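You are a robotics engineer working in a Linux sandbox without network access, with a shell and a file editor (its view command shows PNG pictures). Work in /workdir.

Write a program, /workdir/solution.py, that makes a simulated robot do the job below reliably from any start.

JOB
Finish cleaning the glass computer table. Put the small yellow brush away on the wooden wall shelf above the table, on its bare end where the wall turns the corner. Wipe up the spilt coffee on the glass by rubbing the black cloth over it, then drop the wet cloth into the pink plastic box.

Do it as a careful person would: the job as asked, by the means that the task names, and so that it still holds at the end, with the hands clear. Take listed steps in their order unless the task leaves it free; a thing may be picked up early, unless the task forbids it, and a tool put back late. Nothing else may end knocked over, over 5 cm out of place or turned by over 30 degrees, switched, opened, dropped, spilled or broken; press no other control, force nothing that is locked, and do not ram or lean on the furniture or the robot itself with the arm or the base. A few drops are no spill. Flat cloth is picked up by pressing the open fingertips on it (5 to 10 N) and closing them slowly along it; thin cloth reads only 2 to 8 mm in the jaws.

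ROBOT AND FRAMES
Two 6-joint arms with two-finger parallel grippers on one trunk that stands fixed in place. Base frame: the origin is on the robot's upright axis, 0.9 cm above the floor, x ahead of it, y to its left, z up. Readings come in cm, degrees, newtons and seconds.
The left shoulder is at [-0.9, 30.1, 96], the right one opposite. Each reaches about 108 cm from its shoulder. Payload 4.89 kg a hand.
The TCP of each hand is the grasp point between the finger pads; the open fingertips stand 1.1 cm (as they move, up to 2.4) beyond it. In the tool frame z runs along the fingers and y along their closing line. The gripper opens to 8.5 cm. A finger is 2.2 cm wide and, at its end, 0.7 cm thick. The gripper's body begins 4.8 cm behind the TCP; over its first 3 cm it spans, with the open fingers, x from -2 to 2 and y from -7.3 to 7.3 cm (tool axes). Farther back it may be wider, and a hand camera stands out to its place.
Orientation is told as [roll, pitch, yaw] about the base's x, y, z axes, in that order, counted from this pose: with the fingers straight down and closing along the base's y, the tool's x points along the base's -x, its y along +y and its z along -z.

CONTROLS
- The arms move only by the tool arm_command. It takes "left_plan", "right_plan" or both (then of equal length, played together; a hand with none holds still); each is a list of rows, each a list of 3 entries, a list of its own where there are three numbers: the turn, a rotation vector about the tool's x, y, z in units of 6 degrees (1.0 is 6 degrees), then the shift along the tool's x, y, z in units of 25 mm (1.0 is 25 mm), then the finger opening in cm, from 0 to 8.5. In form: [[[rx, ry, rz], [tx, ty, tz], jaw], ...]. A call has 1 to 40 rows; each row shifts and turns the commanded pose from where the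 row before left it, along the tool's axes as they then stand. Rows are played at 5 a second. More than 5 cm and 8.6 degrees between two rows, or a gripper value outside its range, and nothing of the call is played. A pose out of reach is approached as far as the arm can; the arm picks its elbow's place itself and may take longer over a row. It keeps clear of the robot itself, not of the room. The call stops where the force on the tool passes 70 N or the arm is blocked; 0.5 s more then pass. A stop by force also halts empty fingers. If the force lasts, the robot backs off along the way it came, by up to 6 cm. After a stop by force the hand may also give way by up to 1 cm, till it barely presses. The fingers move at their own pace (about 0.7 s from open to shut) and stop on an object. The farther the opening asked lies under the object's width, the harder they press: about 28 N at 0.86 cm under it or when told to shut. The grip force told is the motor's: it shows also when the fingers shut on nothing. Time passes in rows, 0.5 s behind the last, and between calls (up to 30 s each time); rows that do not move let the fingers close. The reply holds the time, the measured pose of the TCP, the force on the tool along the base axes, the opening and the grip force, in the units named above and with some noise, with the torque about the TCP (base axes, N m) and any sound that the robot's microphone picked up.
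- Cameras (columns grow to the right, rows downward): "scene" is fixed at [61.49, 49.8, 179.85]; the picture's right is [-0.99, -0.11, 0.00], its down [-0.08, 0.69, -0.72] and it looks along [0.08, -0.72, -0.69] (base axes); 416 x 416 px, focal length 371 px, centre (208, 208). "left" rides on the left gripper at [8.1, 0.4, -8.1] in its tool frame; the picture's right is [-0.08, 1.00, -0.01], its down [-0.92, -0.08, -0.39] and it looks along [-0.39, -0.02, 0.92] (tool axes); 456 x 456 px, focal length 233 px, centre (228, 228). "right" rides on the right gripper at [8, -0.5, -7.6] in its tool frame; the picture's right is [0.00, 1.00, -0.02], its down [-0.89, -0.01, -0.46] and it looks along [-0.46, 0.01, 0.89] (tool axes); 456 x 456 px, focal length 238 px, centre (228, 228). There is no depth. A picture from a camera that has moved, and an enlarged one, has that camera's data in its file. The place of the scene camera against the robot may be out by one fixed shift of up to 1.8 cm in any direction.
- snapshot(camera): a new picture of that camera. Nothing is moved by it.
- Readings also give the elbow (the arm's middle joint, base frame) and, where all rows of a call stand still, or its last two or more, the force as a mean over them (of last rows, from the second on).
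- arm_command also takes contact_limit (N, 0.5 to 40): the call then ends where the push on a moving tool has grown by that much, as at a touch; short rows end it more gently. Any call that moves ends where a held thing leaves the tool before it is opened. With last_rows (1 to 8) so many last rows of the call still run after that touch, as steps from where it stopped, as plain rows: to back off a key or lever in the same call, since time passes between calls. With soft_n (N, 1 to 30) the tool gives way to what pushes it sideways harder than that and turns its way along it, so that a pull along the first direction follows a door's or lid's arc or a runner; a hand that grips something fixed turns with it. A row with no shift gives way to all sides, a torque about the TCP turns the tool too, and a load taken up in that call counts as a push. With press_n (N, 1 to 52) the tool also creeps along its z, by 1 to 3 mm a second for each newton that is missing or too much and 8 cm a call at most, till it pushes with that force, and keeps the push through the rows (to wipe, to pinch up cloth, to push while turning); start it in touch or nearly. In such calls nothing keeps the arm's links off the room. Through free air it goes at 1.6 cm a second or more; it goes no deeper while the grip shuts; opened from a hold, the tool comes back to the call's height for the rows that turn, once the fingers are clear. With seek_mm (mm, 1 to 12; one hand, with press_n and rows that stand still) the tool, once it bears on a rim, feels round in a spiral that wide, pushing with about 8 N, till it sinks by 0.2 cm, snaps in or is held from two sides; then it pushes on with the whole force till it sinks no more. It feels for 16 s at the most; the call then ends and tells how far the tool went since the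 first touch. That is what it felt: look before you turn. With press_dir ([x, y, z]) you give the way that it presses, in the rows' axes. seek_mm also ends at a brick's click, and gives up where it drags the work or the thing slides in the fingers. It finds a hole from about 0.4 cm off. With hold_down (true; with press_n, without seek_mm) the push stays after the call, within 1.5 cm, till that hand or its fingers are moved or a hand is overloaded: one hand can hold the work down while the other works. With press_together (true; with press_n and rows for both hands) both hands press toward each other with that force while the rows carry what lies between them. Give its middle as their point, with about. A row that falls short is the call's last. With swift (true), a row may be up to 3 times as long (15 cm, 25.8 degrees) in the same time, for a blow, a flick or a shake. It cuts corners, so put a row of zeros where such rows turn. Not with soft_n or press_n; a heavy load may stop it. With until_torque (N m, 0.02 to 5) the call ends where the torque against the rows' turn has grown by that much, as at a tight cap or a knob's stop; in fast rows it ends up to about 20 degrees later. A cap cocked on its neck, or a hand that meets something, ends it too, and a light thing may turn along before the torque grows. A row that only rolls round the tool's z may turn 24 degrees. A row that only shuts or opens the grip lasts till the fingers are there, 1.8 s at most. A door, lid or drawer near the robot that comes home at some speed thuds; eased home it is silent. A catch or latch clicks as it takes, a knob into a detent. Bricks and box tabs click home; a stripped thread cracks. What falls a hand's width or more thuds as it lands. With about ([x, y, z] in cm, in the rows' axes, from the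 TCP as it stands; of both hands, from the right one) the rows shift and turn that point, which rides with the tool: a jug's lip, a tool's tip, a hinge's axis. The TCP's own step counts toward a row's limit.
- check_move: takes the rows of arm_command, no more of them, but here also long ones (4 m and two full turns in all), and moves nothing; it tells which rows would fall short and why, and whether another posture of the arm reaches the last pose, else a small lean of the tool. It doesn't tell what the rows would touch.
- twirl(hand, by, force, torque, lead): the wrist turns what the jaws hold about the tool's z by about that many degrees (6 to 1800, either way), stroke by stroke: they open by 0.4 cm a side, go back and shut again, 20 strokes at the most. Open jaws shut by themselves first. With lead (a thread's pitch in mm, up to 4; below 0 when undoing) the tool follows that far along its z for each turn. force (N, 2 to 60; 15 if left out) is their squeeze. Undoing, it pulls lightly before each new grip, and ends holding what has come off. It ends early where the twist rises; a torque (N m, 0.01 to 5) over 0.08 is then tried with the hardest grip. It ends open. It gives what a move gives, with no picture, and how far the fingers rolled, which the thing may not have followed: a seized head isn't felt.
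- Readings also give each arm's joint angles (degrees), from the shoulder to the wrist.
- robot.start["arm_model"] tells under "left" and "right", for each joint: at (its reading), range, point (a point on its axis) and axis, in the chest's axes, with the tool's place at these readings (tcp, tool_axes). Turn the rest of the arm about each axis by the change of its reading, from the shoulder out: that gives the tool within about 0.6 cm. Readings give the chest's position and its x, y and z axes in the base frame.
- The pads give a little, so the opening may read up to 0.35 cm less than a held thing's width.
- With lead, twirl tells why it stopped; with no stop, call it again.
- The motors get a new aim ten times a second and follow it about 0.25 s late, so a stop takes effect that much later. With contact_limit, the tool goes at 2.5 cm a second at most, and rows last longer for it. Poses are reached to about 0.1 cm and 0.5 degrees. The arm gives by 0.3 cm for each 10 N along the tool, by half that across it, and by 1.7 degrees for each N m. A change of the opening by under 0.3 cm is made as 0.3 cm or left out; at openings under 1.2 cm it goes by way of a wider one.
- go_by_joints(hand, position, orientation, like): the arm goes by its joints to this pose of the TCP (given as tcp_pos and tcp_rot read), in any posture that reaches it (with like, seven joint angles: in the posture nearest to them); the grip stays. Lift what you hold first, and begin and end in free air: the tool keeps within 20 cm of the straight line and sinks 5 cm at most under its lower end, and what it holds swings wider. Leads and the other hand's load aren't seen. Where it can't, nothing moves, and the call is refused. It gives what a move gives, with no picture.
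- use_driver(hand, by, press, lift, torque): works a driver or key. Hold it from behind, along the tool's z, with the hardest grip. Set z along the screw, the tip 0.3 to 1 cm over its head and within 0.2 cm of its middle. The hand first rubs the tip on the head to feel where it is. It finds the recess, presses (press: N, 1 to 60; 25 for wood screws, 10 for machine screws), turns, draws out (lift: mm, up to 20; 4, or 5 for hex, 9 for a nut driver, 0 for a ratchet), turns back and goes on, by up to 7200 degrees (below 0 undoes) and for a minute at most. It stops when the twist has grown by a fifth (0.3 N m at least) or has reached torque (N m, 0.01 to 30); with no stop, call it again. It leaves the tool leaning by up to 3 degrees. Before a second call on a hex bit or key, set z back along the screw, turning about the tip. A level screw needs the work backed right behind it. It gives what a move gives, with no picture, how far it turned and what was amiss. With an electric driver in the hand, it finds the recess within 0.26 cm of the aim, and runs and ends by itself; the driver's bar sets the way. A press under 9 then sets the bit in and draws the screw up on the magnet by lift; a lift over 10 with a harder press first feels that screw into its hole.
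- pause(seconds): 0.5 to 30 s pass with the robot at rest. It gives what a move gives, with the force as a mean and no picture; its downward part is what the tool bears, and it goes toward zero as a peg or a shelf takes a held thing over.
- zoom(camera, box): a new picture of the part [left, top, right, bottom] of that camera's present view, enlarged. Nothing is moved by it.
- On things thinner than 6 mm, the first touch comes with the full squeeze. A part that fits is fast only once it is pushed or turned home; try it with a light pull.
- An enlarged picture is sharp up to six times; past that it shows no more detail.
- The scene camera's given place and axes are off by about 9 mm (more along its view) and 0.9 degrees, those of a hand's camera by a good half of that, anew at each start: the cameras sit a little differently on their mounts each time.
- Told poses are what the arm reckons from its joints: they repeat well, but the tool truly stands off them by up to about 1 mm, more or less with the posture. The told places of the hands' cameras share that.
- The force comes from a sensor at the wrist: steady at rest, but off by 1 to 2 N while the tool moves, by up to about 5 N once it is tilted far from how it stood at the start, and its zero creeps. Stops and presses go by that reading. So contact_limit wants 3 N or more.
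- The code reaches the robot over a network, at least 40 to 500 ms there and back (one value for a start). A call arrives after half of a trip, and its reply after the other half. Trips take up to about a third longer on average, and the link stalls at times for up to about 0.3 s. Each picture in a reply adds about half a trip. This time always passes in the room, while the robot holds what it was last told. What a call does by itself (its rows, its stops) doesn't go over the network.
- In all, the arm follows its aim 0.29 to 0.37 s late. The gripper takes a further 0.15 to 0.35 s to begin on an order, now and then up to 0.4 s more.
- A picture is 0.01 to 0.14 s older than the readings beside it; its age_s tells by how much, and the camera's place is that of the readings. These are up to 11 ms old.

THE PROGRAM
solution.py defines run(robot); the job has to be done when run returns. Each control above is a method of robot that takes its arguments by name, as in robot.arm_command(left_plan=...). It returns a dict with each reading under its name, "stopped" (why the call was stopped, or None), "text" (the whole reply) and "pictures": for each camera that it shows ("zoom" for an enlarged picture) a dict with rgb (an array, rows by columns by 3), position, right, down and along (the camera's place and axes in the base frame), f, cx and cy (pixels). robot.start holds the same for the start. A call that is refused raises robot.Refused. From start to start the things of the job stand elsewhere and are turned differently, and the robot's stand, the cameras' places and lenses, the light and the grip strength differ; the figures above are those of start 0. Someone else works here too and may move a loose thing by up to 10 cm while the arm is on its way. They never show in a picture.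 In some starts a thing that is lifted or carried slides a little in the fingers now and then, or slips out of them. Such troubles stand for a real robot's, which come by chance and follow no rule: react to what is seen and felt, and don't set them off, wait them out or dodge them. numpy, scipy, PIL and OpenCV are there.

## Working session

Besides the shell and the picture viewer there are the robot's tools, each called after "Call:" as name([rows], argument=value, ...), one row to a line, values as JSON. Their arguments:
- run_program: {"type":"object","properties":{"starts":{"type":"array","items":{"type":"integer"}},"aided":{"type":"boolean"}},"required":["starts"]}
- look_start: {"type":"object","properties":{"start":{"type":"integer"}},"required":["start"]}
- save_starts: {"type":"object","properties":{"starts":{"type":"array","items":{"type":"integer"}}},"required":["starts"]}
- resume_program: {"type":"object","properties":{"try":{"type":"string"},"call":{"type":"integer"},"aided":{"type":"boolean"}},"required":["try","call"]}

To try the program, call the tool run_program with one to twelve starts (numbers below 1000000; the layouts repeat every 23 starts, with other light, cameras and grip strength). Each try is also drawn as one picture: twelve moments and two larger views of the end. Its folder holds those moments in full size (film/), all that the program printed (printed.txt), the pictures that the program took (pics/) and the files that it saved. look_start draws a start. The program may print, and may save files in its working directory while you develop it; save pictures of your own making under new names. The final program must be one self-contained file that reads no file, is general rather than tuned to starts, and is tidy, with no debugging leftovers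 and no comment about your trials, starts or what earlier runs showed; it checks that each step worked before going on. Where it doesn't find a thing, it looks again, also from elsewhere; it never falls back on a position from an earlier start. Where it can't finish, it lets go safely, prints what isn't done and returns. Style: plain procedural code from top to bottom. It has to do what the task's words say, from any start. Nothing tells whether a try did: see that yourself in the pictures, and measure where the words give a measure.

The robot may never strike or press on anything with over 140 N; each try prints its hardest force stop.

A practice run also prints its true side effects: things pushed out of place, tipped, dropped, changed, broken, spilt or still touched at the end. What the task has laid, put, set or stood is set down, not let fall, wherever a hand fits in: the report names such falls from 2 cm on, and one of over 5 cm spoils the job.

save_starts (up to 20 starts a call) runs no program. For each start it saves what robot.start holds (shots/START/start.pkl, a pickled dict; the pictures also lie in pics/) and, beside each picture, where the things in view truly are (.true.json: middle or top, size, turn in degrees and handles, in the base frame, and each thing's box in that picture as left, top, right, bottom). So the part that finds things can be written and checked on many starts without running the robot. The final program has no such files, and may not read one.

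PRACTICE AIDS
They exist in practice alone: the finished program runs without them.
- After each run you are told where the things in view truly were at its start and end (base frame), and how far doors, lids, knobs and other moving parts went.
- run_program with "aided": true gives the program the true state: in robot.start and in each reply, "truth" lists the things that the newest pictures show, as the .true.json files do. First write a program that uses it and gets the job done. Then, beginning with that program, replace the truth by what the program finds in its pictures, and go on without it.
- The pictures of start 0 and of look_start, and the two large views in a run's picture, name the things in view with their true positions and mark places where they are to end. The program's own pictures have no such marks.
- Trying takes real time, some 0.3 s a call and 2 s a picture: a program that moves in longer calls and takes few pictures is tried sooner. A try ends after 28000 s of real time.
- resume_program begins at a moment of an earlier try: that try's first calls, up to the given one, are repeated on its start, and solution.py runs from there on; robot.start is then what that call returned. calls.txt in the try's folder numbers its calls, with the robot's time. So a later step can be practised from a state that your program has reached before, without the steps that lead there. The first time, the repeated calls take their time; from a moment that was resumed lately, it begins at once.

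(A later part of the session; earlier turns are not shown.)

Call:
run_program(starts=[19,13,1,3,8,12], aided=true)

```text
start 19: the program ran to its end; ended at 185 s after 52 calls; force stops 0; side effects: black cloth is still touched; picture: runs/010_start19/film.png
truly, at the start (base frame, cm): small yellow brush middle [69.3, 20.2, 75.0], turned -99.0 degrees; wooden wall shelf top [80.3, -30.9, 115.4], turned -176.0 degrees; black cleaning cloth middle [85.0, 6.0, 74.4], its own corners [[91.1, 13.9, 74.6], [76.8, 11.6, 74.4], [78.5, -1.6, 74.6], [91.8, -1.2, 74.4]], 100% lying open; pink plastic box middle [105.0, 26.1, 80.1], turned -86.0 degrees
truly, at the end (base frame, cm): small yellow brush middle [69.3, 20.2, 75.0], turned -99.0 degrees; wooden wall shelf top [80.3, -30.9, 115.4], turned -176.0 degrees; black cleaning cloth middle [84.3, 19.6, 92.1], its own corners [[84.2, 19.9, 91.3], [82.1, 23.0, 89.9], [82.8, 21.1, 90.9], [87.1, 18.8, 89.6]], 13% lying open; pink plastic box middle [105.0, 26.1, 80.1], turned -86.0 degrees; orange bristles middle [68.9, 12.5, 75.1], turned to -0.1 degrees (shut 0.0, open 75.0); orange bristles middle [68.6, 12.4, 75.2], turned to -0.3 degrees (shut 0.0, open 75.0); orange bristles middle [68.0, 12.4, 75.3], turned to -0.4 degrees (shut 0.0, open 75.0); orange bristles middle [67.6, 12.5, 75.2], turned to -0.3 degrees (shut 0.0, open 75.0); orange bristles middle [68.0, 12.3, 74.7], turned to -0.6 degrees (shut 0.0, open 75.0); orange bristles middle [67.3, 12.7, 75.1], turned to -0.1 degrees (shut 0.0, open 75.0); black computer mouse middle [104.2, 4.1, 76.1], turned -143.0 degrees; right mouse button middle [104.8, 1.5, 76.5], turned to -0.0 degrees (shut 0.0, open 2.0); mouse scroll wheel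 middle [105.8, 2.0, 76.4], turned to 0.0 degrees (shut 0.0, open 360.0); left mouse button middle [106.6, 2.8, 76.5], turned to -0.0 degrees (shut 0.0, open 2.0); number pad enter key middle [117.2, 8.0, 75.7], slid to -0.0 (shut 0.0, open 0.2); keyboard usb plug middle [113.7, 0.5, 74.7], turned -149.0 degrees
truly, parts that move: orange bristles turns from 0 (shut) to 75 (open) degrees: -0.1 at the start, -0.1 to -0.1 on the way, -0.1 at the end; orange bristles turns from 0 (shut) to 75 (open) degrees: -0.3 at the start, -0.3 to -0.3 on the way, -0.3 at the end; orange bristles turns from 0 (shut) to 75 (open) degrees: -0.4 at the start, -0.4 to -0.4 on the way, -0.4 at the end; orange bristles turns from 0 (shut) to 75 (open) degrees: -0.6 at the start, -0.6 to -0.6 on the way, -0.6 at the end; orange bristles turns from 0 (shut) to 75 (open) degrees: -0.3 at the start, -0.3 to -0.3 on the way, -0.3 at the end; orange bristles turns from 0 (shut) to 75 (open) degrees: -0.1 at the start, -0.1 to -0.1 on the way, -0.1 at the end; right mouse button turns from 0 (shut) to 2 (open) degrees: -0 at the start, -0 to -0 on the way, -0 at the end; mouse scroll wheel turns from 0 (shut) to 360 (open) degrees: 0 at the start, 0 to 0 on the way, 0 at the end
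lay
close 24.8 [84.32, 6.52, 76.99] [0.3, -26.4, -40.1] F [0.6, -0.2, 7.7] w 0.2 31.3 None []
close 129.6 [81.35, -7.62, 77.08] [0.1, -26.4, -40.1] F [-2.2, -0.2, 7.6] w 0.36 90.6 None []
close 181.2 [81.28, -7.95, 76.99] [0.2, -26.3, -40.3] F [-1.6, -0.9, 7.1] w 0.52 18.9 None []
[(45, 72.6), (70, 39.8), (90, 29.1), (133, 18.6), (185, 18.6)]

start 13: the program ran to its end; ended at 221 s after 92 calls; force stops 0; side effects: black cloth is still touched; picture: runs/010_start13/film.png
truly, at the start (base frame, cm): small yellow brush middle [69.3, 16.1, 75.4], turned -174.0 degrees; wooden wall shelf top [72.6, -31.9, 115.9], turned -178.0 degrees; black cleaning cloth middle [78.5, 4.8, 74.8], its own corners [[84.8, 12.5, 75.0], [70.4, 10.6, 74.9], [71.7, -2.6, 75.0], [85.1, -2.6, 74.8]], 100% lying open; pink plastic box middle [98.1, 24.5, 79.9], turned -88.0 degrees
truly, at the end (base frame, cm): small yellow brush middle [69.3, 16.1, 75.4], turned -174.0 degrees; wooden wall shelf top [72.6, -31.9, 115.9], turned -178.0 degrees; black cleaning cloth middle [78.6, 18.3, 89.0], its own corners [[79.1, 19.2, 84.6], [76.2, 17.1, 86.9], [78.2, 19.5, 85.7], [80.6, 16.6, 85.0]], 20% lying open; pink plastic box middle [98.1, 24.5, 79.9], turned -88.0 degrees; orange bristles middle [61.6, 16.2, 75.5], turned to -0.1 degrees (shut 0.0, open 75.0); orange bristles middle [61.4, 15.9, 75.7], turned to -0.3 degrees (shut 0.0, open 75.0); orange bristles middle [61.4, 15.4, 75.7], turned to -0.4 degrees (shut 0.0, open 75.0); orange bristles middle [61.5, 14.9, 75.7], turned to -0.3 degrees (shut 0.0, open 75.0); orange bristles middle [61.7, 14.6, 75.5], turned to -0.1 degrees (shut 0.0, open 75.0); orange bristles middle [61.6, 14.6, 75.3], turned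 to 0.1 degrees (shut 0.0, open 75.0); orange bristles middle [61.4, 15.4, 75.1], turned to -0.6 degrees (shut 0.0, open 75.0); right mouse button middle [98.7, 9.8, 76.9], turned to -0.0 degrees (shut 0.0, open 2.0); mouse scroll wheel middle [99.4, 8.9, 76.8], turned to 0.0 degrees (shut 0.0, open 360.0); left mouse button middle [100.4, 8.3, 76.9], turned to -0.0 degrees (shut 0.0, open 2.0); black computer mouse middle [101.1, 11.0, 76.5], turned 141.0 degrees; keyboard usb plug middle [107.3, 9.7, 75.2], turned -178.0 degrees
truly, parts that move: orange bristles turns from 0 (shut) to 75 (open) degrees: -0.1 at the start, -0.1 to -0.1 on the way, -0.1 at the end; orange bristles turns from 0 (shut) to 75 (open) degrees: 0.1 at the start, 0.1 to 0.1 on the way, 0.1 at the end; orange bristles turns from 0 (shut) to 75 (open) degrees: -0.3 at the start, -0.3 to -0.3 on the way, -0.3 at the end; orange bristles turns from 0 (shut) to 75 (open) degrees: -0.4 at the start, -0.4 to -0.4 on the way, -0.4 at the end; orange bristles turns from 0 (shut) to 75 (open) degrees: -0.6 at the start, -0.6 to -0.6 on the way, -0.6 at the end; orange bristles turns from 0 (shut) to 75 (open) degrees: -0.3 at the start, -0.3 to -0.3 on the way, -0.3 at the end; orange bristles turns from 0 (shut) to 75 (open) degrees: -0.1 at the start, -0.1 to -0.1 on the way, -0.1 at the end; right mouse button turns from 0 (shut) to 2 (open) degrees: -0 at the start, -0 to -0 on the way, -0 at the end
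herd
close 17.4 [77.74, 5.35, 77.39] [0.0, -26.3, -40.3] F [-0.9, -0.7, 7.4] w 0.16 81.9 None []
[(39, 69.7), (63, 26.3), (78, 8.4), (91, 22.2), (111, 30.1), (131, 29.7), (150, 25.3), (170, 16.9), (189, 10.2), (207, 5.6), (220, 1.3)]

start 1: the program ran to its end; ended at 216 s after 108 calls; force stops 5, the hardest at 82 N; side effects: black cloth is still touched; picture: runs/010_start1/film.png
truly, at the start (base frame, cm): small yellow brush middle [64.6, 18.5, 75.4], turned -60.0 degrees; wooden wall shelf top [75.6, -32.8, 115.9], turned -175.0 degrees; black cleaning cloth middle [79.8, 4.1, 74.9], its own corners [[85.8, 12.1, 75.0], [71.5, 9.6, 74.9], [73.4, -3.6, 75.1], [86.7, -3.0, 74.9]], 100% lying open; pink plastic box middle [98.6, 24.7, 79.9], turned -85.0 degrees
truly, at the end (base frame, cm): small yellow brush middle [61.3, 23.7, 75.4], turned -43.0 degrees; wooden wall shelf top [75.6, -32.8, 115.9], turned -175.0 degrees; black cleaning cloth middle [79.1, 17.8, 88.0], its own corners [[78.4, 19.4, 83.9], [78.2, 20.6, 86.8], [77.4, 18.5, 84.7], [78.5, 15.8, 84.2]], 18% lying open; pink plastic box middle [98.6, 24.7, 79.9], turned -85.0 degrees; orange bristles middle [66.7, 18.1, 75.7], turned to -0.3 degrees (shut 0.0, open 75.0); black computer mouse middle [100.0, 5.6, 76.5], turned -168.0 degrees; right mouse button middle [99.4, 3.0, 76.9], turned to -0.0 degrees (shut 0.0, open 2.0); mouse scroll wheel middle [100.5, 3.0, 76.9], turned to 0.0 degrees (shut 0.0, open 360.0); left mouse button middle [101.6, 3.4, 76.9], turned to -0.0 degrees (shut 0.0, open 2.0); number pad enter key middle [112.0, 6.5, 76.2], slid to -0.0 (shut 0.0, open 0.2); keyboard usb plug middle [109.3, 0.9, 75.2], turned -167.0 degrees; number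 pad plus key middle [112.3, 2.8, 76.2], slid to -0.0 (shut 0.0, open 0.2); number pad zero key middle [116.6, 8.0, 76.2], slid to -0.0 (shut 0.0, open 0.2)
truly, parts that move: orange bristles turns from 0 (shut) to 75 (open) degrees: -0.3 at the start, -0.3 to -0.3 on the way, -0.3 at the end; orange bristles turns from 0 (shut) to 75 (open) degrees: -0.1 at the start, -0.1 to -0.1 on the way, -0.1 at the end; orange bristles turns from 0 (shut) to 75 (open) degrees: -0.4 at the start, -0.4 to -0.4 on the way, -0.4 at the end; orange bristles turns from 0 (shut) to 75 (open) degrees: -0.3 at the start, -0.3 to -0.3 on the way, -0.3 at the end; orange bristles turns from 0 (shut) to 75 (open) degrees: -0.1 at the start, -0.1 to -0.1 on the way, -0.1 at the end; orange bristles turns from 0 (shut) to 75 (open) degrees: 0.1 at the start, 0.1 to 0.1 on the way, 0.1 at the end; right mouse button turns from 0 (shut) to 2 (open) degrees: -0 at the start, -0 to -0 on the way, -0 at the end; mouse scroll wheel turns from 0 (shut) to 360 (open) degrees: 0 at the start, 0 to 0 on the way, 0 at the end
herdfast
close 12.3 [79.13, 4.76, 77.52] [0.1, -26.2, -40.0] F [1.9, -1.0, 8.0] w 0.2 50.4 None []
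move 86.9 [75.11, -17.13, 77.6] [-0.2, -23.6, -39.6] F [0.2, -0.1, 2.1] w 0.2 50.9 stopped in row 10 (left hand): the force on the tool passed its limit at 71 N (the readings are from after the stop); the commanded pose is now the measured one []
move 130.5 [74.07, -16.24, 77.58] [0.6, -25.5, -39.7] F [0.6, 0.5, 4.1] w 0.2 50.9 stopped in row 10 (left hand): the force on the tool passed its limit at 77 N (the readings are from after the stop); the commanded pose is now the measured one []
move 146.5 [74.0, -15.83, 77.58] [0.4, -25.3, -40.0] F [0.2, 0.4, 4.6] w 0.2 51.0 stopped in row 10 (left hand): the force on the tool passed its limit at 77 N (the readings are from after the stop); the commanded pose is now the measured one []
move 161.9 [73.96, -15.64, 77.57] [0.9, -25.6, -40.1] F [0.3, 0.0, 5.1] w 0.2 51.2 stopped in row 10 (left hand): the force on the tool passed its limit at 82 N (the readings are from after the stop); the commanded pose is now the measured one []
move 191.3 [73.33, -12.93, 77.67] [0.1, -24.0, -39.7] F [0.4, -0.8, 0.4] w 0.2 50.4 stopped in row 8 (left hand): the force on the tool passed its limit at 74 N (the readings are from after the stop); the commanded pose is now the measured one []
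[(33, 77.6), (57, 51.8), (75, 27.6), (91, 25.4), (103, 29.3), (118, 31.4), (134, 28.3), (150, 20.4), (166, 15.6), (180, 11.7), (195, 10.2), (205, 7.4), (216, 5.0)]

start 3: the program ran to its end; ended at 100 s after 42 calls; force stops 0; side effects: black cloth is still touched; picture: runs/010_start3/film.png
truly, at the start (base frame, cm): small yellow brush middle [63.7, 17.8, 75.8], turned 15.0 degrees; wooden wall shelf top [72.3, -36.8, 116.2], turned -177.0 degrees; black cleaning cloth middle [77.7, 0.0, 75.2], its own corners [[83.9, 7.9, 75.4], [69.5, 5.7, 75.2], [71.0, -7.4, 75.4], [84.3, -7.3, 75.2]], 100% lying open; pink plastic box middle [97.0, 20.1, 80.3], turned -87.0 degrees
truly, at the end (base frame, cm): small yellow brush middle [63.7, 17.8, 75.8], turned 15.0 degrees; wooden wall shelf top [72.3, -36.8, 116.2], turned -177.0 degrees; black cleaning cloth middle [77.9, 13.4, 88.0], its own corners [[79.2, 13.3, 83.5], [75.1, 13.9, 85.8], [76.7, 14.3, 84.2], [80.2, 11.9, 84.5]], 17% lying open; pink plastic box middle [97.0, 20.1, 80.3], turned -87.0 degrees; black computer mouse middle [94.9, 5.0, 76.9], turned -97.0 degrees; left mouse button middle [97.5, 5.8, 77.3], turned to -0.0 degrees (shut 0.0, open 2.0); mouse scroll wheel middle [97.6, 4.6, 77.2], turned to 0.0 degrees (shut 0.0, open 360.0); right mouse button middle [97.2, 3.5, 77.3], turned to -0.0 degrees (shut 0.0, open 2.0); keyboard usb plug middle [104.9, 3.6, 75.5], turned 166.0 degrees; number pad enter key middle [109.9, 1.5, 76.5], slid to -0.0 (shut 0.0, open 0.2); number pad point key middle [111.7, 2.6, 76.5], slid to -0.0 (shut 0.0, open 0.2); number pad plus key middle [110.1, -2.3, 76.5], slid to -0.0 (shut 0.0, open 0.2); number pad three key middle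 [111.8, 0.7, 76.5], slid to -0.0 (shut 0.0, open 0.2); number pad six key middle [112.0, -1.2, 76.5], slid to -0.0 (shut 0.0, open 0.2); number pad minus key middle [110.3, -5.1, 76.5], slid to -0.0 (shut 0.0, open 0.2); number pad two key middle [113.7, 0.8, 76.5], slid to -0.0 (shut 0.0, open 0.2)
truly, parts that move: right mouse button turns from 0 (shut) to 2 (open) degrees: -0 at the start, -0 to -0 on the way, -0 at the end; mouse scroll wheel turns from 0 (shut) to 360 (open) degrees: 0 at the start, 0 to 0 on the way, 0 at the end; left mouse button turns from 0 (shut) to 2 (open) degrees: -0 at the start, -0 to -0 on the way, -0 at the end; number pad enter key slides from 0 (shut) to 2 (open) mm: -0 at the start, -0 to -0 on the way, -0 at the end; number pad plus key slides from 0 (shut) to 2 (open) mm: -0 at the start, -0 to -0 on the way, -0 at the end; number pad minus key slides from 0 (shut) to 2 (open) mm: -0 at the start, -0 to -0 on the way, -0 at the end; number pad point key slides from 0 (shut) to 2 (open) mm: -0 at the start, -0 to -0 on the way, -0 at the end; number pad three key slides from 0 (shut) to 2 (open) mm: -0 at the start, -0 to -0 on the way, -0 at the end
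wring
close 15.9 [76.9, 0.55, 77.83] [0.2, -26.1, -40.2] F [-1.3, 0.9, 6.3] w 0.22 66.9 None []
[(36, 82.4), (59, 15.9), (67, 10.2), (78, 10.2), (88, 10.2), (99, 10.2)]

start 8: the program ran to its end; ended at 177 s after 52 calls; force stops 0; side effects: black cloth is still touched; picture: runs/010_start8/film.png
truly, at the start (base frame, cm): small yellow brush middle [72.4, 16.6, 75.3], turned 129.0 degrees; wooden wall shelf top [72.0, -35.0, 115.7], turned 180.0 degrees; black cleaning cloth middle [79.7, 1.3, 74.7], its own corners [[86.3, 8.8, 74.9], [71.9, 7.5, 74.7], [72.5, -5.7, 74.9], [85.9, -6.4, 74.7]], 100% lying open; pink plastic box middle [101.2, 19.9, 80.4], turned -90.0 degrees
truly, at the end (base frame, cm): small yellow brush middle [71.9, 19.0, 75.3], turned 140.0 degrees; wooden wall shelf top [72.0, -35.0, 115.7], turned 180.0 degrees; black cleaning cloth middle [80.4, 14.5, 89.9], its own corners [[81.8, 11.5, 88.1], [77.6, 18.7, 87.1], [78.1, 15.4, 85.5], [84.8, 13.6, 87.1]], 17% lying open; pink plastic box middle [101.2, 19.9, 80.4], turned -90.0 degrees; black computer mouse middle [99.9, 1.0, 76.4], turned -174.0 degrees; right mouse button middle [99.0, -1.6, 76.8], turned to -0.0 degrees (shut 0.0, open 2.0); mouse scroll wheel middle [100.2, -1.7, 76.7], turned to 0.0 degrees (shut 0.0, open 360.0); left mouse button middle [101.3, -1.3, 76.8], turned to -0.0 degrees (shut 0.0, open 2.0); keyboard usb plug middle [104.9, -4.5, 75.0], turned -172.0 degrees; number pad enter key middle [111.9, 0.8, 76.0], slid to -0.0 (shut 0.0, open 0.2); number pad plus key middle [111.9, -3.0, 76.0], slid to -0.0 (shut 0.0, open 0.2); number pad minus key middle [111.9, -5.9, 76.0], slid to -0.0 (shut 0.0, open 0.2); number pad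 zero key middle [116.6, 1.8, 76.0], slid to -0.0 (shut 0.0, open 0.2)
truly, parts that move: right mouse button turns from 0 (shut) to 2 (open) degrees: -0 at the start, -0 to -0 on the way, -0 at the end; mouse scroll wheel turns from 0 (shut) to 360 (open) degrees: 0 at the start, 0 to 0 on the way, 0 at the end; left mouse button turns from 0 (shut) to 2 (open) degrees: -0 at the start, -0 to -0 on the way, -0 at the end; number pad enter key slides from 0 (shut) to 2 (open) mm: -0 at the start, -0 to -0 on the way, -0 at the end; number pad plus key slides from 0 (shut) to 2 (open) mm: -0 at the start, -0 to -0 on the way, -0 at the end; number pad minus key slides from 0 (shut) to 2 (open) mm: -0 at the start, -0 to -0 on the way, -0 at the end; number pad point key slides from 0 (shut) to 2 (open) mm: -0 at the start, -0 to -0 on the way, -0 at the end; number pad zero key slides from 0 (shut) to 2 (open) mm: -0 at the start, -0 to -0 on the way, -0 at the end
buff
close 21.6 [79.0, 1.89, 77.41] [0.1, -26.6, -39.9] F [0.3, -0.3, 6.3] w 0.16 86.4 None []
[(45, 28.4), (68, 22.2), (86, 17.9), (116, 16.6), (146, 0.8), (177, 0.0)]

start 12: the program ran to its end; ended at 217 s after 90 calls; force stops 0; side effects: black cloth is still touched; picture: runs/010_start12/film.png
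truly, at the start (base frame, cm): small yellow brush middle [74.6, 14.2, 76.2], turned -109.0 degrees; wooden wall shelf top [69.4, -40.2, 116.7], turned 177.0 degrees; black cleaning cloth middle [79.0, -4.3, 75.7], its own corners [[86.0, 2.8, 75.8], [71.5, 2.3, 75.7], [71.5, -10.9, 75.9], [84.7, -12.3, 75.7]], 100% lying open; pink plastic box middle [101.4, 13.1, 81.5], turned -93.0 degrees
truly, at the end (base frame, cm): small yellow brush middle [75.5, 18.2, 76.2], turned -115.0 degrees; wooden wall shelf top [69.4, -40.2, 116.7], turned 177.0 degrees; black cleaning cloth middle [80.8, 9.3, 88.0], its own corners [[82.1, 10.8, 84.4], [77.2, 8.9, 85.3], [80.3, 10.2, 84.2], [84.7, 9.0, 85.1]], 19% lying open; pink plastic box middle [101.4, 13.1, 81.5], turned -93.0 degrees; orange bristles middle [73.1, 10.9, 76.4], turned to -0.1 degrees (shut 0.0, open 75.0); orange bristles middle [72.7, 10.9, 76.5], turned to -0.3 degrees (shut 0.0, open 75.0); orange bristles middle [72.2, 11.0, 76.6], turned to -0.4 degrees (shut 0.0, open 75.0); orange bristles middle [71.8, 11.3, 76.5], turned to -0.3 degrees (shut 0.0, open 75.0); orange bristles middle [71.6, 11.5, 76.3], turned to -0.1 degrees (shut 0.0, open 75.0); black computer mouse middle [97.9, -10.1, 77.4], turned -146.0 degrees; right mouse button middle [98.4, -12.8, 77.7], turned to -0.0 degrees (shut 0.0, open 2.0); left mouse button middle [100.2, -11.6, 77.8], turned to -0.0 degrees (shut 0.0, open 2.0); mouse scroll wheel middle [99.4, -12.4, 77.7], turned to 0.0 degrees (shut 0.0, open 360.0); keyboard usb plug middle [104.3, -12.3, 76.0], turned 118.0 degrees; number pad enter key middle [111.1, -6.5, 77.0], slid to -0.0 (shut 0.0, open 0.2); number pad point key middle [113.0, -5.7, 77.0], slid to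 -0.0 (shut 0.0, open 0.2)
truly, parts that move: orange bristles turns from 0 (shut) to 75 (open) degrees: -0.1 at the start, -0.1 to -0.1 on the way, -0.1 at the end; orange bristles turns from 0 (shut) to 75 (open) degrees: -0.3 at the start, -0.3 to -0.3 on the way, -0.3 at the end; orange bristles turns from 0 (shut) to 75 (open) degrees: -0.4 at the start, -0.4 to -0.4 on the way, -0.4 at the end; orange bristles turns from 0 (shut) to 75 (open) degrees: -0.6 at the start, -0.6 to -0.6 on the way, -0.6 at the end; orange bristles turns from 0 (shut) to 75 (open) degrees: -0.3 at the start, -0.3 to -0.3 on the way, -0.3 at the end; orange bristles turns from 0 (shut) to 75 (open) degrees: -0.1 at the start, -0.1 to -0.1 on the way, -0.1 at the end; right mouse button turns from 0 (shut) to 2 (open) degrees: -0 at the start, -0 to -0 on the way, -0 at the end; mouse scroll wheel turns from 0 (shut) to 360 (open) degrees: 0 at the start, 0 to 0 on the way, 0 at the end
hard
close 12.0 [78.3, -3.71, 78.39] [0.3, -26.3, -40.4] F [1.3, -1.2, 6.9] w 0.2 53.1 None []
[(33, 64.9), (57, 26.7), (74, 26.7), (96, 35.1), (118, 33.5), (141, 30.3), (164, 15.6), (179, 13.6), (193, 8.4), (201, 5.8), (209, 1.4), (217, 0.5)]
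```

```bash
cd /workdir; ls; ls runs; cat lib0.py; cat e8.py; cat util.py; cat amt.py; cat mont.py; cat t4.py
```

```text
amt.py
e1.py
e2.py
e3.py
e4.py
e5.py
e6.py
e7.py
e8.py
lib0.py
mont.py
pics
runs
shots
solution.py
start0
t0.py
t1.py
t2.py
t3.py
t4.py
t5.py
util.py
003_start0
004_start0
005_start1
005_start13
005_start18
005_start3
006_start1
006_start13
006_start18
006_start3
007_start1
007_start12
007_start13
007_start18
007_start3
007_start8
008_start1
008_start12
008_start13
008_start18
008_start3
008_start8
009_start1
009_start12
009_start13
009_start18
009_start3
009_start8
010_start1
010_start12
010_start13
010_start19
010_start3
010_start8
import numpy as np, cv2, pickle
from scipy.spatial.transform import Rotation as Rot
DOWN=np.diag([-1.,1,-1]); UP=np.array([0,0,1.])
S={}
def call(name,**k):
    r=getattr(S['robot'],name)(**k)
    if 'left_tcp_pos' in r: S['now']=r
    return r
def pose(h):
    return np.array(S['now'][h+'_tcp_pos']),Rot.from_euler('xyz',S['now'][h+'_tcp_rot'],degrees=True).as_matrix()@DOWN
def tool(head,lean,roll=0):
    return Rot.from_euler('ZYZ',[head,-lean,roll],degrees=True).as_matrix()@DOWN
def rows(p0,R0,way,jaw,step=4.5):
    out=[]
    for p1,R1 in way:
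        v=Rot.from_matrix(R0.T@R1).as_rotvec()
        n=int(max(1,np.ceil(np.linalg.norm(p1-p0)/step),np.ceil(np.degrees(np.linalg.norm(v))/8)))
        for i in range(n):
            R=R0@Rot.from_rotvec(v*i/n).as_matrix()
            out.append([(np.degrees(v)/n/6).tolist(),(R.T@(p1-p0)/n/2.5).tolist(),jaw])
        p0,R0=p1,R1
    return out
def rep(tag,h,r):
    print(tag,r['clock'],r[h+'_tcp_pos'],r[h+'_tcp_rot'],'F',r[h+'_force'],'w',r[h+'_grip_width'],r[h+'_grip_force'],r['stopped'],list(r['pictures']))
def move(h,way,jaw,step=4.5,**k):
    pl=rows(*pose(h),way,jaw,step)
    for i in range(0,len(pl),40):
        r=call('arm_command',**{h+'_plan':pl[i:i+40]},**k)
        if r['stopped'] and 'contact_limit' not in k: rep('move',h,r)
        if r['stopped']: break
    return r
def proj(p,P):
    d=np.asarray(P,float)-p['position']
    z=d@np.array(p['along'])
    return np.stack([p['cx']+p['f']*(d@np.array(p['right']))/z,p['cy']+p['f']*(d@np.array(p['down']))/z],-1)
def zs(P,r=40):
    u,v=proj(S['robot'].start['pictures']['scene'],P)
    u=np.clip(u,r,416-r);v=np.clip(v,r,416-r)
    return call('zoom',camera='scene',box=[int(u-r),int(v-r),int(u+r),int(v+r)])
def zr(P,r=75,cam='right'):
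    if cam not in S: S[cam]=call('snapshot',camera=cam)['pictures'][cam]
    u,v=proj(S[cam],P)
    return call('zoom',camera=cam,box=[int(u-r),int(v-r),int(u+r),int(v+r)])['pictures']['zoom']
def resid(pud,M):
    p=zr(pud+M@[2,7,0]);X,Y=np.meshgrid(np.arange(-10,14,.25),np.arange(-13,26,.25))
    P=np.stack([X,Y,0*X],-1)@M.T+pud;uv=proj(p,P).astype(np.float32)-.5
    im=cv2.remap(cv2.GaussianBlur(p['rgb'].astype(np.float32),(0,0),1.2),uv[...,0],uv[...,1],1)+1
    L=np.log(im/np.median(im.reshape(-1,3),axis=0));m=(L[...,0]-L[...,2]>.14)&(L[...,0]>-.5)
    return P[m]
def spots(P,n):
    out=[]
    while len(P)>3 and len(out)<n:
        D=np.linalg.norm(P[:,None]-P[None],axis=-1)<2.3;i=D.sum(1).argmax();out.append(P[D[i]].mean(0));P=P[~D[i]]
    return out

def run(robot):
    S['robot']=robot;S['now']=robot.start;h='left';Z=[0,0,0]
    T={t['name']:t for t in robot.start['truth']}
    c=np.array(T['black cleaning cloth']['centre'])
    sh=T['wooden wall shelf'];yaw=sh['yaw']%360-180
    o=np.array(sh['top']);M=Rot.from_euler('z',yaw,degrees=True).as_matrix()
    mode={4:'lay',2:'herd',5:'herdfast',3:'wring',0:'buff',-3:'hard'}[round(yaw)];print(mode)
    pud=o+M@[4.5,20.5,-41.1]
    move('right',[(pud+M@[-30,0,48],tool(yaw,0))],8.5)
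    P=resid(pud,M);pud=P.mean(0)
    R=tool(-40,26);jaw=5;off=-2.4*R[:,2]*[1,1,0]
    move(h,[(c+UP*25,R),(c+off+UP*3.4,R)],jaw)
    def pinch(g):
        move(h,[(g-UP*1,R)],jaw,step=.3,contact_limit=4)
        call('arm_command',left_plan=[[Z,Z,jaw]]*2+[[Z,Z,j] for j in (jaw-1,2.5,0)],press_n=6);rep('close',h,S['now'])
    pinch(c+off)
    off[2]=pose(h)[0][2]-pud[2];log=[]
    def strokes(P,ang,lift,step,force,most,over=9):
        d=M@[np.cos(np.radians(ang)),np.sin(np.radians(ang)),0];n=np.cross(d,UP);Q=P;lanes=[]
        while len(Q)>2 and len(lanes)<most:
            t=(Q-pud)@n;D=abs(t[:,None]-t[None])<1.5;i=D.sum(1).argmax();q=(Q[D[i]]-pud)@d
            lanes.append((t[D[i]].mean(),q.min()-2.5,q.max()+over));Q=Q[~D[i]]
        for t,a,b in sorted(lanes)[::-1]:
            A,B=[pud+off+M@np.clip(M.T@(t*n+e*d),[-11,-10,0],[6,26,0]) for e in (a,b)]
            p=pose(h)[0];p[2]=A[2]+lift
            move(h,[(p,R),(A+UP*lift,R),(A+UP*.05,R)],0);move(h,[(A,R)]*(3 if force>10 else 0)+[(B,R)],0,step=step,press_n=force)
    ang=90
    for k in range(20):
        mid=P.mean(0)
        if k<3: strokes(P,90,3,2.5,6,4)
        elif mode in('herd','herdfast'):
            y=(mid-pud)@M[:,1]
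            if y>14: ang=-100
            strokes(P,ang,7,1.6 if mode=='herd' else 4.8,6,3)
        elif mode=='hard': strokes(P,90,7,1.6,30,3)
        elif mode=='buff':
            move(h,[(mid+off+UP*8,R),(mid+off,R)],0)
            move(h,[(mid+off+M@[3*np.sin(i*.5),8.5*(-1)**i,0],R) for i in range(28)],0,step=4.7,press_n=8)
        elif mode=='lay':
            move(h,[(mid+off+UP*8,R),(mid+off+UP*.5,R)],0);move(h,[pose(h)]*3,5);move(h,[(mid+off+UP*3,R)],5)
            call('pause',seconds=25);zr(pud);pinch(mid+off*[1,1,0])
        elif mode=='wring':
            g=pud+M@[4-4*(k-3),20,0]
            move(h,[(g+off+UP*8,R),(g+off,R)],0);move(h,[pose(h)]*30,0,press_n=[6,20,45][k-3])
        move(h,[(pose(h)[0]+UP*9,R),(c+UP*20+M@[0,14,0],R)],0)
        P=resid(pud,M);log.append((round(S['now']['clock']),round(len(P)/16,1)))
        if len(P)<4 or S['now']['clock']>210 or (mode=='wring' and k==5) or (mode=='lay' and k==4): break
    print(log)
import pickle, json, numpy as np, cv2
def load(s):
    d=pickle.load(open(f'shots/{s}/start.pkl','rb'))
    T={}
    for c in ['scene','left','right']:
        T.update({t['name']:t for t in json.load(open(f'shots/{s}/pics/000_{c}.true.json'))['things']})
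    return d,T
def room(T):
    sh=T['wooden wall shelf']; o=np.array(sh['top'])
    c=np.array(T['black cleaning cloth']['centre'])-o
    a=np.arctan2(c[1],c[0])-np.arctan2(36.42,7.48)
    a0=np.radians(sh['yaw']%360-180)
    if abs(a-a0)>0.02: a=a0
    R=np.array([[np.cos(a),-np.sin(a),0],[np.sin(a),np.cos(a),0],[0,0,1]])
    return o,R
def proj(p,P):
    d=np.asarray(P,float)-p['position']
    z=d@np.array(p['along'])
    return np.stack([p['cx']+p['f']*(d@np.array(p['right']))/z,p['cy']+p['f']*(d@np.array(p['down']))/z],-1)
def ortho(p,o,R,z,xr,yr,k):
    X,Y=np.meshgrid(np.arange(xr[0],xr[1],1/k),np.arange(yr[1],yr[0],-1/k))
    P=np.stack([X,Y,0*X+z],-1)@R.T+o
    uv=proj(p,P).astype(np.float32)-.5
    return cv2.remap(p['rgb'],uv[...,0],uv[...,1],cv2.INTER_CUBIC)
def grid(ims,n):
    h=max(i.shape[0] for i in ims);w=max(i.shape[1] for i in ims)
    ims=[cv2.copyMakeBorder(i,0,h-i.shape[0],0,w-i.shape[1],0) for i in ims]
    while len(ims)%n: ims.append(0*ims[0])
    return np.vstack([np.hstack(ims[i:i+n]) for i in range(0,len(ims),n)])
import sys,glob,re
from util import *
def pic(f):
    p=json.load(open(f[:-4]+'.json'));p={k:np.array(v) if isinstance(v,list) else v for k,v in p.items()};p['rgb']=cv2.imread(f)[:,:,::-1].copy();return p
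if __name__=='__main__':
  for run in sys.argv[1:]:
    s=int(re.search(r'start(\d+)',run)[1])%23;d,T=load(s);o,R=room(T);out=[]
    for f in sorted(glob.glob(run+'/pics/*zoom.png')):
        im=cv2.GaussianBlur(ortho(pic(f),o,R,-41.1,(-5,14),(10,31),5).astype(np.float32),(0,0),1)+1
        bg=np.percentile(im.reshape(-1,3),85,axis=0)
        L=np.log(im/bg);w=L[...,0]-L[...,2];m=(w>.15)&(L[...,0]>-.7)
        if (L[...,0]<-.9).mean()<.03: out.append('%s: A%.0f w%.2f S%.0f'%(f[-12:-9],m.sum()/25,np.median(w[m]) if m.any() else 0,w[m].sum()/25))
    print(run,' | '.join(out))
import sys,glob,cv2
from util import grid
n=int(sys.argv[1]);sz=int(sys.argv[2]);ims=[]
for f in sys.argv[3:]:
    im=cv2.imread(f);im=cv2.resize(im,(sz,int(sz*im.shape[0]/im.shape[1])),interpolation=cv2.INTER_AREA)
    im=(255*(im/255.)**.7).astype('uint8')
    cv2.putText(im,f.split('/')[1][:16]+' '+f.split('/')[-1][:-4],(3,14),0,.45,(0,255,255));ims.append(im)
cv2.imwrite('pics/m.png',grid(ims,n))
from util import *
from scipy.spatial.transform import Rotation as Ro
def tri(obs):
    A=np.zeros((3,3));b=np.zeros(3)
    for s,u,v in obs:
        d,T=load(s);o,R=room(T);p=d['pictures']['scene']
        r=np.array(p['along'])+np.array(p['right'])*(u-p['cx'])/p['f']+np.array(p['down'])*(v-p['cy'])/p['f']
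        r=R.T@r/np.linalg.norm(r);c=R.T@(p['position']-o)
        M=np.eye(3)-np.outer(r,r);A+=M;b+=M@c
    return np.linalg.solve(A,b).round(1)
print('mon top',tri([(0,157,166),(2,166,176),(3,133,145),(8,140,152),(6,145,190),(17,174,218)]))
print('mon bot',tri([(0,167,261),(2,175,290),(3,146,255),(8,151,251),(6,152,264)]))
R0=np.diag([-1.,1,-1])
def skel(hand,p,R):
    sg=1 if hand=='right' else -1
    base=np.array([6,-42*sg,96.])
    w=p-24.2*R[:,2]; d=w-base
    a=np.arctan2(d[1],d[0])-sg*np.arcsin(13.3/np.hypot(*d[:2]))
    u=np.array([np.cos(a),np.sin(a),0]);n=np.array([-u[1],u[0],0])
    ax=np.cross(R[:,2],n);ax/=np.linalg.norm(ax)
    c=w-10*ax; c0=c-sg*13.3*n
    r=np.linalg.norm(c0-base)
    j6=np.degrees(np.arctan2(R[:,1]@ax,-R[:,0]@ax))
    rr=min(r,81.6); e=(c0-base)/r; k=(42.5**2-39.2**2+rr*rr)/(2*rr)
    el=base+k*e+np.sqrt(42.5**2-k*k)*np.cross(e,n)
    return r,j6,el,c0,c,w,n*sg
def tool(head,lean):
    # head: direction of camera side (tool x); lean>0: fingers point toward head
    return (Ro.from_euler('z',head+180,degrees=True)*Ro.from_euler('y',lean,degrees=True)).as_matrix()@R0
if __name__=='__main__':
  print(tool(0,30).round(2))
  print(skel('right',np.array([32.95,-20.51,136.96]),R0)[:3],skel('left',np.array([38.03,7.81,131.17]),R0)[:3])
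  def boxd(P,lo,hi): return np.linalg.norm(np.maximum(np.maximum(lo-P,P-hi),0),axis=-1).min()
  for s in range(23):
    d,T=load(s);o,R=room(T);yaw=np.degrees(np.arctan2(R[1,0],R[0,0]))
    b=T['small yellow brush'];pb=np.array(b['centre'])+[0,0,1.8]
    def need(hand,p,heads):
        for l in range(0,66,5):
            if min(skel(hand,p,tool(h,l))[0] for h in heads)<79.5: return l
    def bearing(hand,p): return np.degrees(np.arctan2(p[1]-(42 if hand=='left' else -42),p[0]-6))
    pud=o+R@[8,17,-39]; box=o+R@[26,55.3,-27]; cl=o+R@[7.4,36.4,-40]
    cle=[]
    for l in (0,15,25,35):
        p=o+R@[10,17,-39]
        r,j6,el,c0,c,w,n=skel('right',p,tool(bearing('right',p),l))
        P=(np.linspace(el,c0,30)-o)@R
        cle.append(round(boxd(P,np.array([-16,-15,-2.5]),np.array([99,14,0]))-5,1))
    print(s,'brush R',need('right',pb,[b['yaw'],b['yaw']+180]),'L',need('left',pb,[b['yaw'],b['yaw']+180]),'cloth L',need('left',cl,[bearing('left',cl)]),'pud L',need('left',pud,[bearing('left',pud)]),'box L',need('left',box,[bearing('left',box)]),need('left',box,[yaw]),'R',need('right',box,[yaw]),'clear',list(map(float,cle)))
```

```bash
cd /workdir; ls runs/010_start8 runs/010_start8/pics runs/010_start8/film; cat runs/010_start8/printed.txt
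```

```text
runs/010_start8:
calls.txt
film
film.png
pics
printed.txt
solution.py

runs/010_start8/film:
00_0s.png
01_22s.png
02_37s.png
03_48s.png
04_61s.png
05_73s.png
06_86s.png
07_106s.png
08_128s.png
09_146s.png
10_167s.png
11_177s.png

runs/010_start8/pics:
000_left.json
000_left.png
000_right.json
000_right.png
000_scene.json
000_scene.png
002_right.json
002_right.png
003_zoom.json
003_zoom.png
021_zoom.json
021_zoom.png
035_zoom.json
035_zoom.png
045_zoom.json
045_zoom.png
055_zoom.json
055_zoom.png
064_zoom.json
064_zoom.png
073_zoom.json
073_zoom.png
buff
close 21.6 [79.0, 1.89, 77.41] [0.1, -26.6, -39.9] F [0.3, -0.3, 6.3] w 0.16 86.4 None []
[(45, 28.4), (68, 22.2), (86, 17.9), (116, 16.6), (146, 0.8), (177, 0.0)]
```

```bash
cd /workdir; python3 mont.py 4 380 runs/010_start8/pics/*zoom.png runs/010_start8/film/11*
```

```text
(no output)
```

View /workdir/pics/m.png

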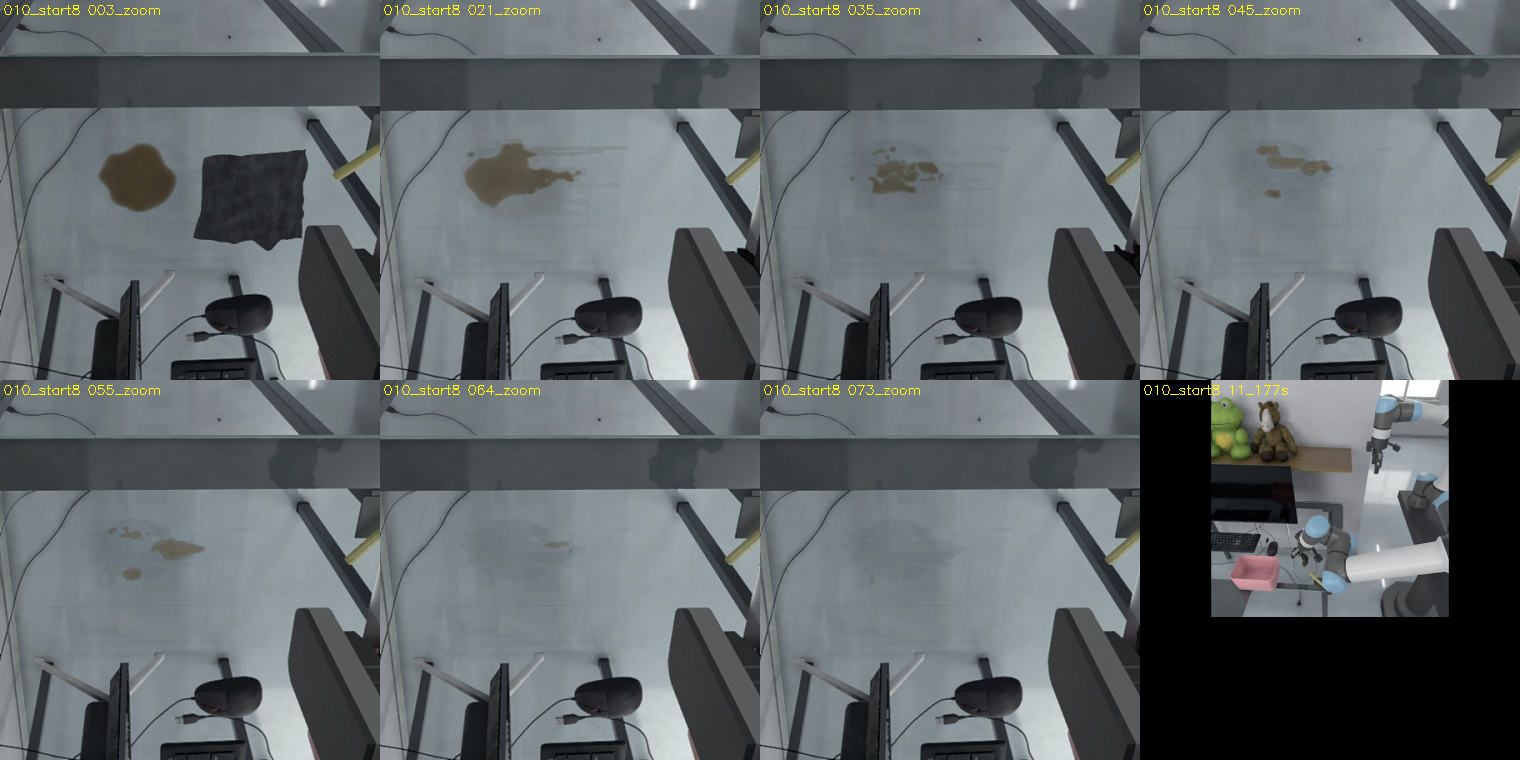

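```bash
cd /workdir; python3 mont.py 5 330 $(for s in 0 1 2 3 4 5 6 7 8 9 10 11 12 13 14 15 16 17 18 19; do echo shots/$s/pics/000_scene.png; done); cp pics/m.png pics/m1.png; python3 mont.py 4 400 $(for s in 0 4 5 7 14 22; do echo shots/$s/pics/000_left.png shots/$s/pics/000_right.png; done)
```

```text
(no output)
```

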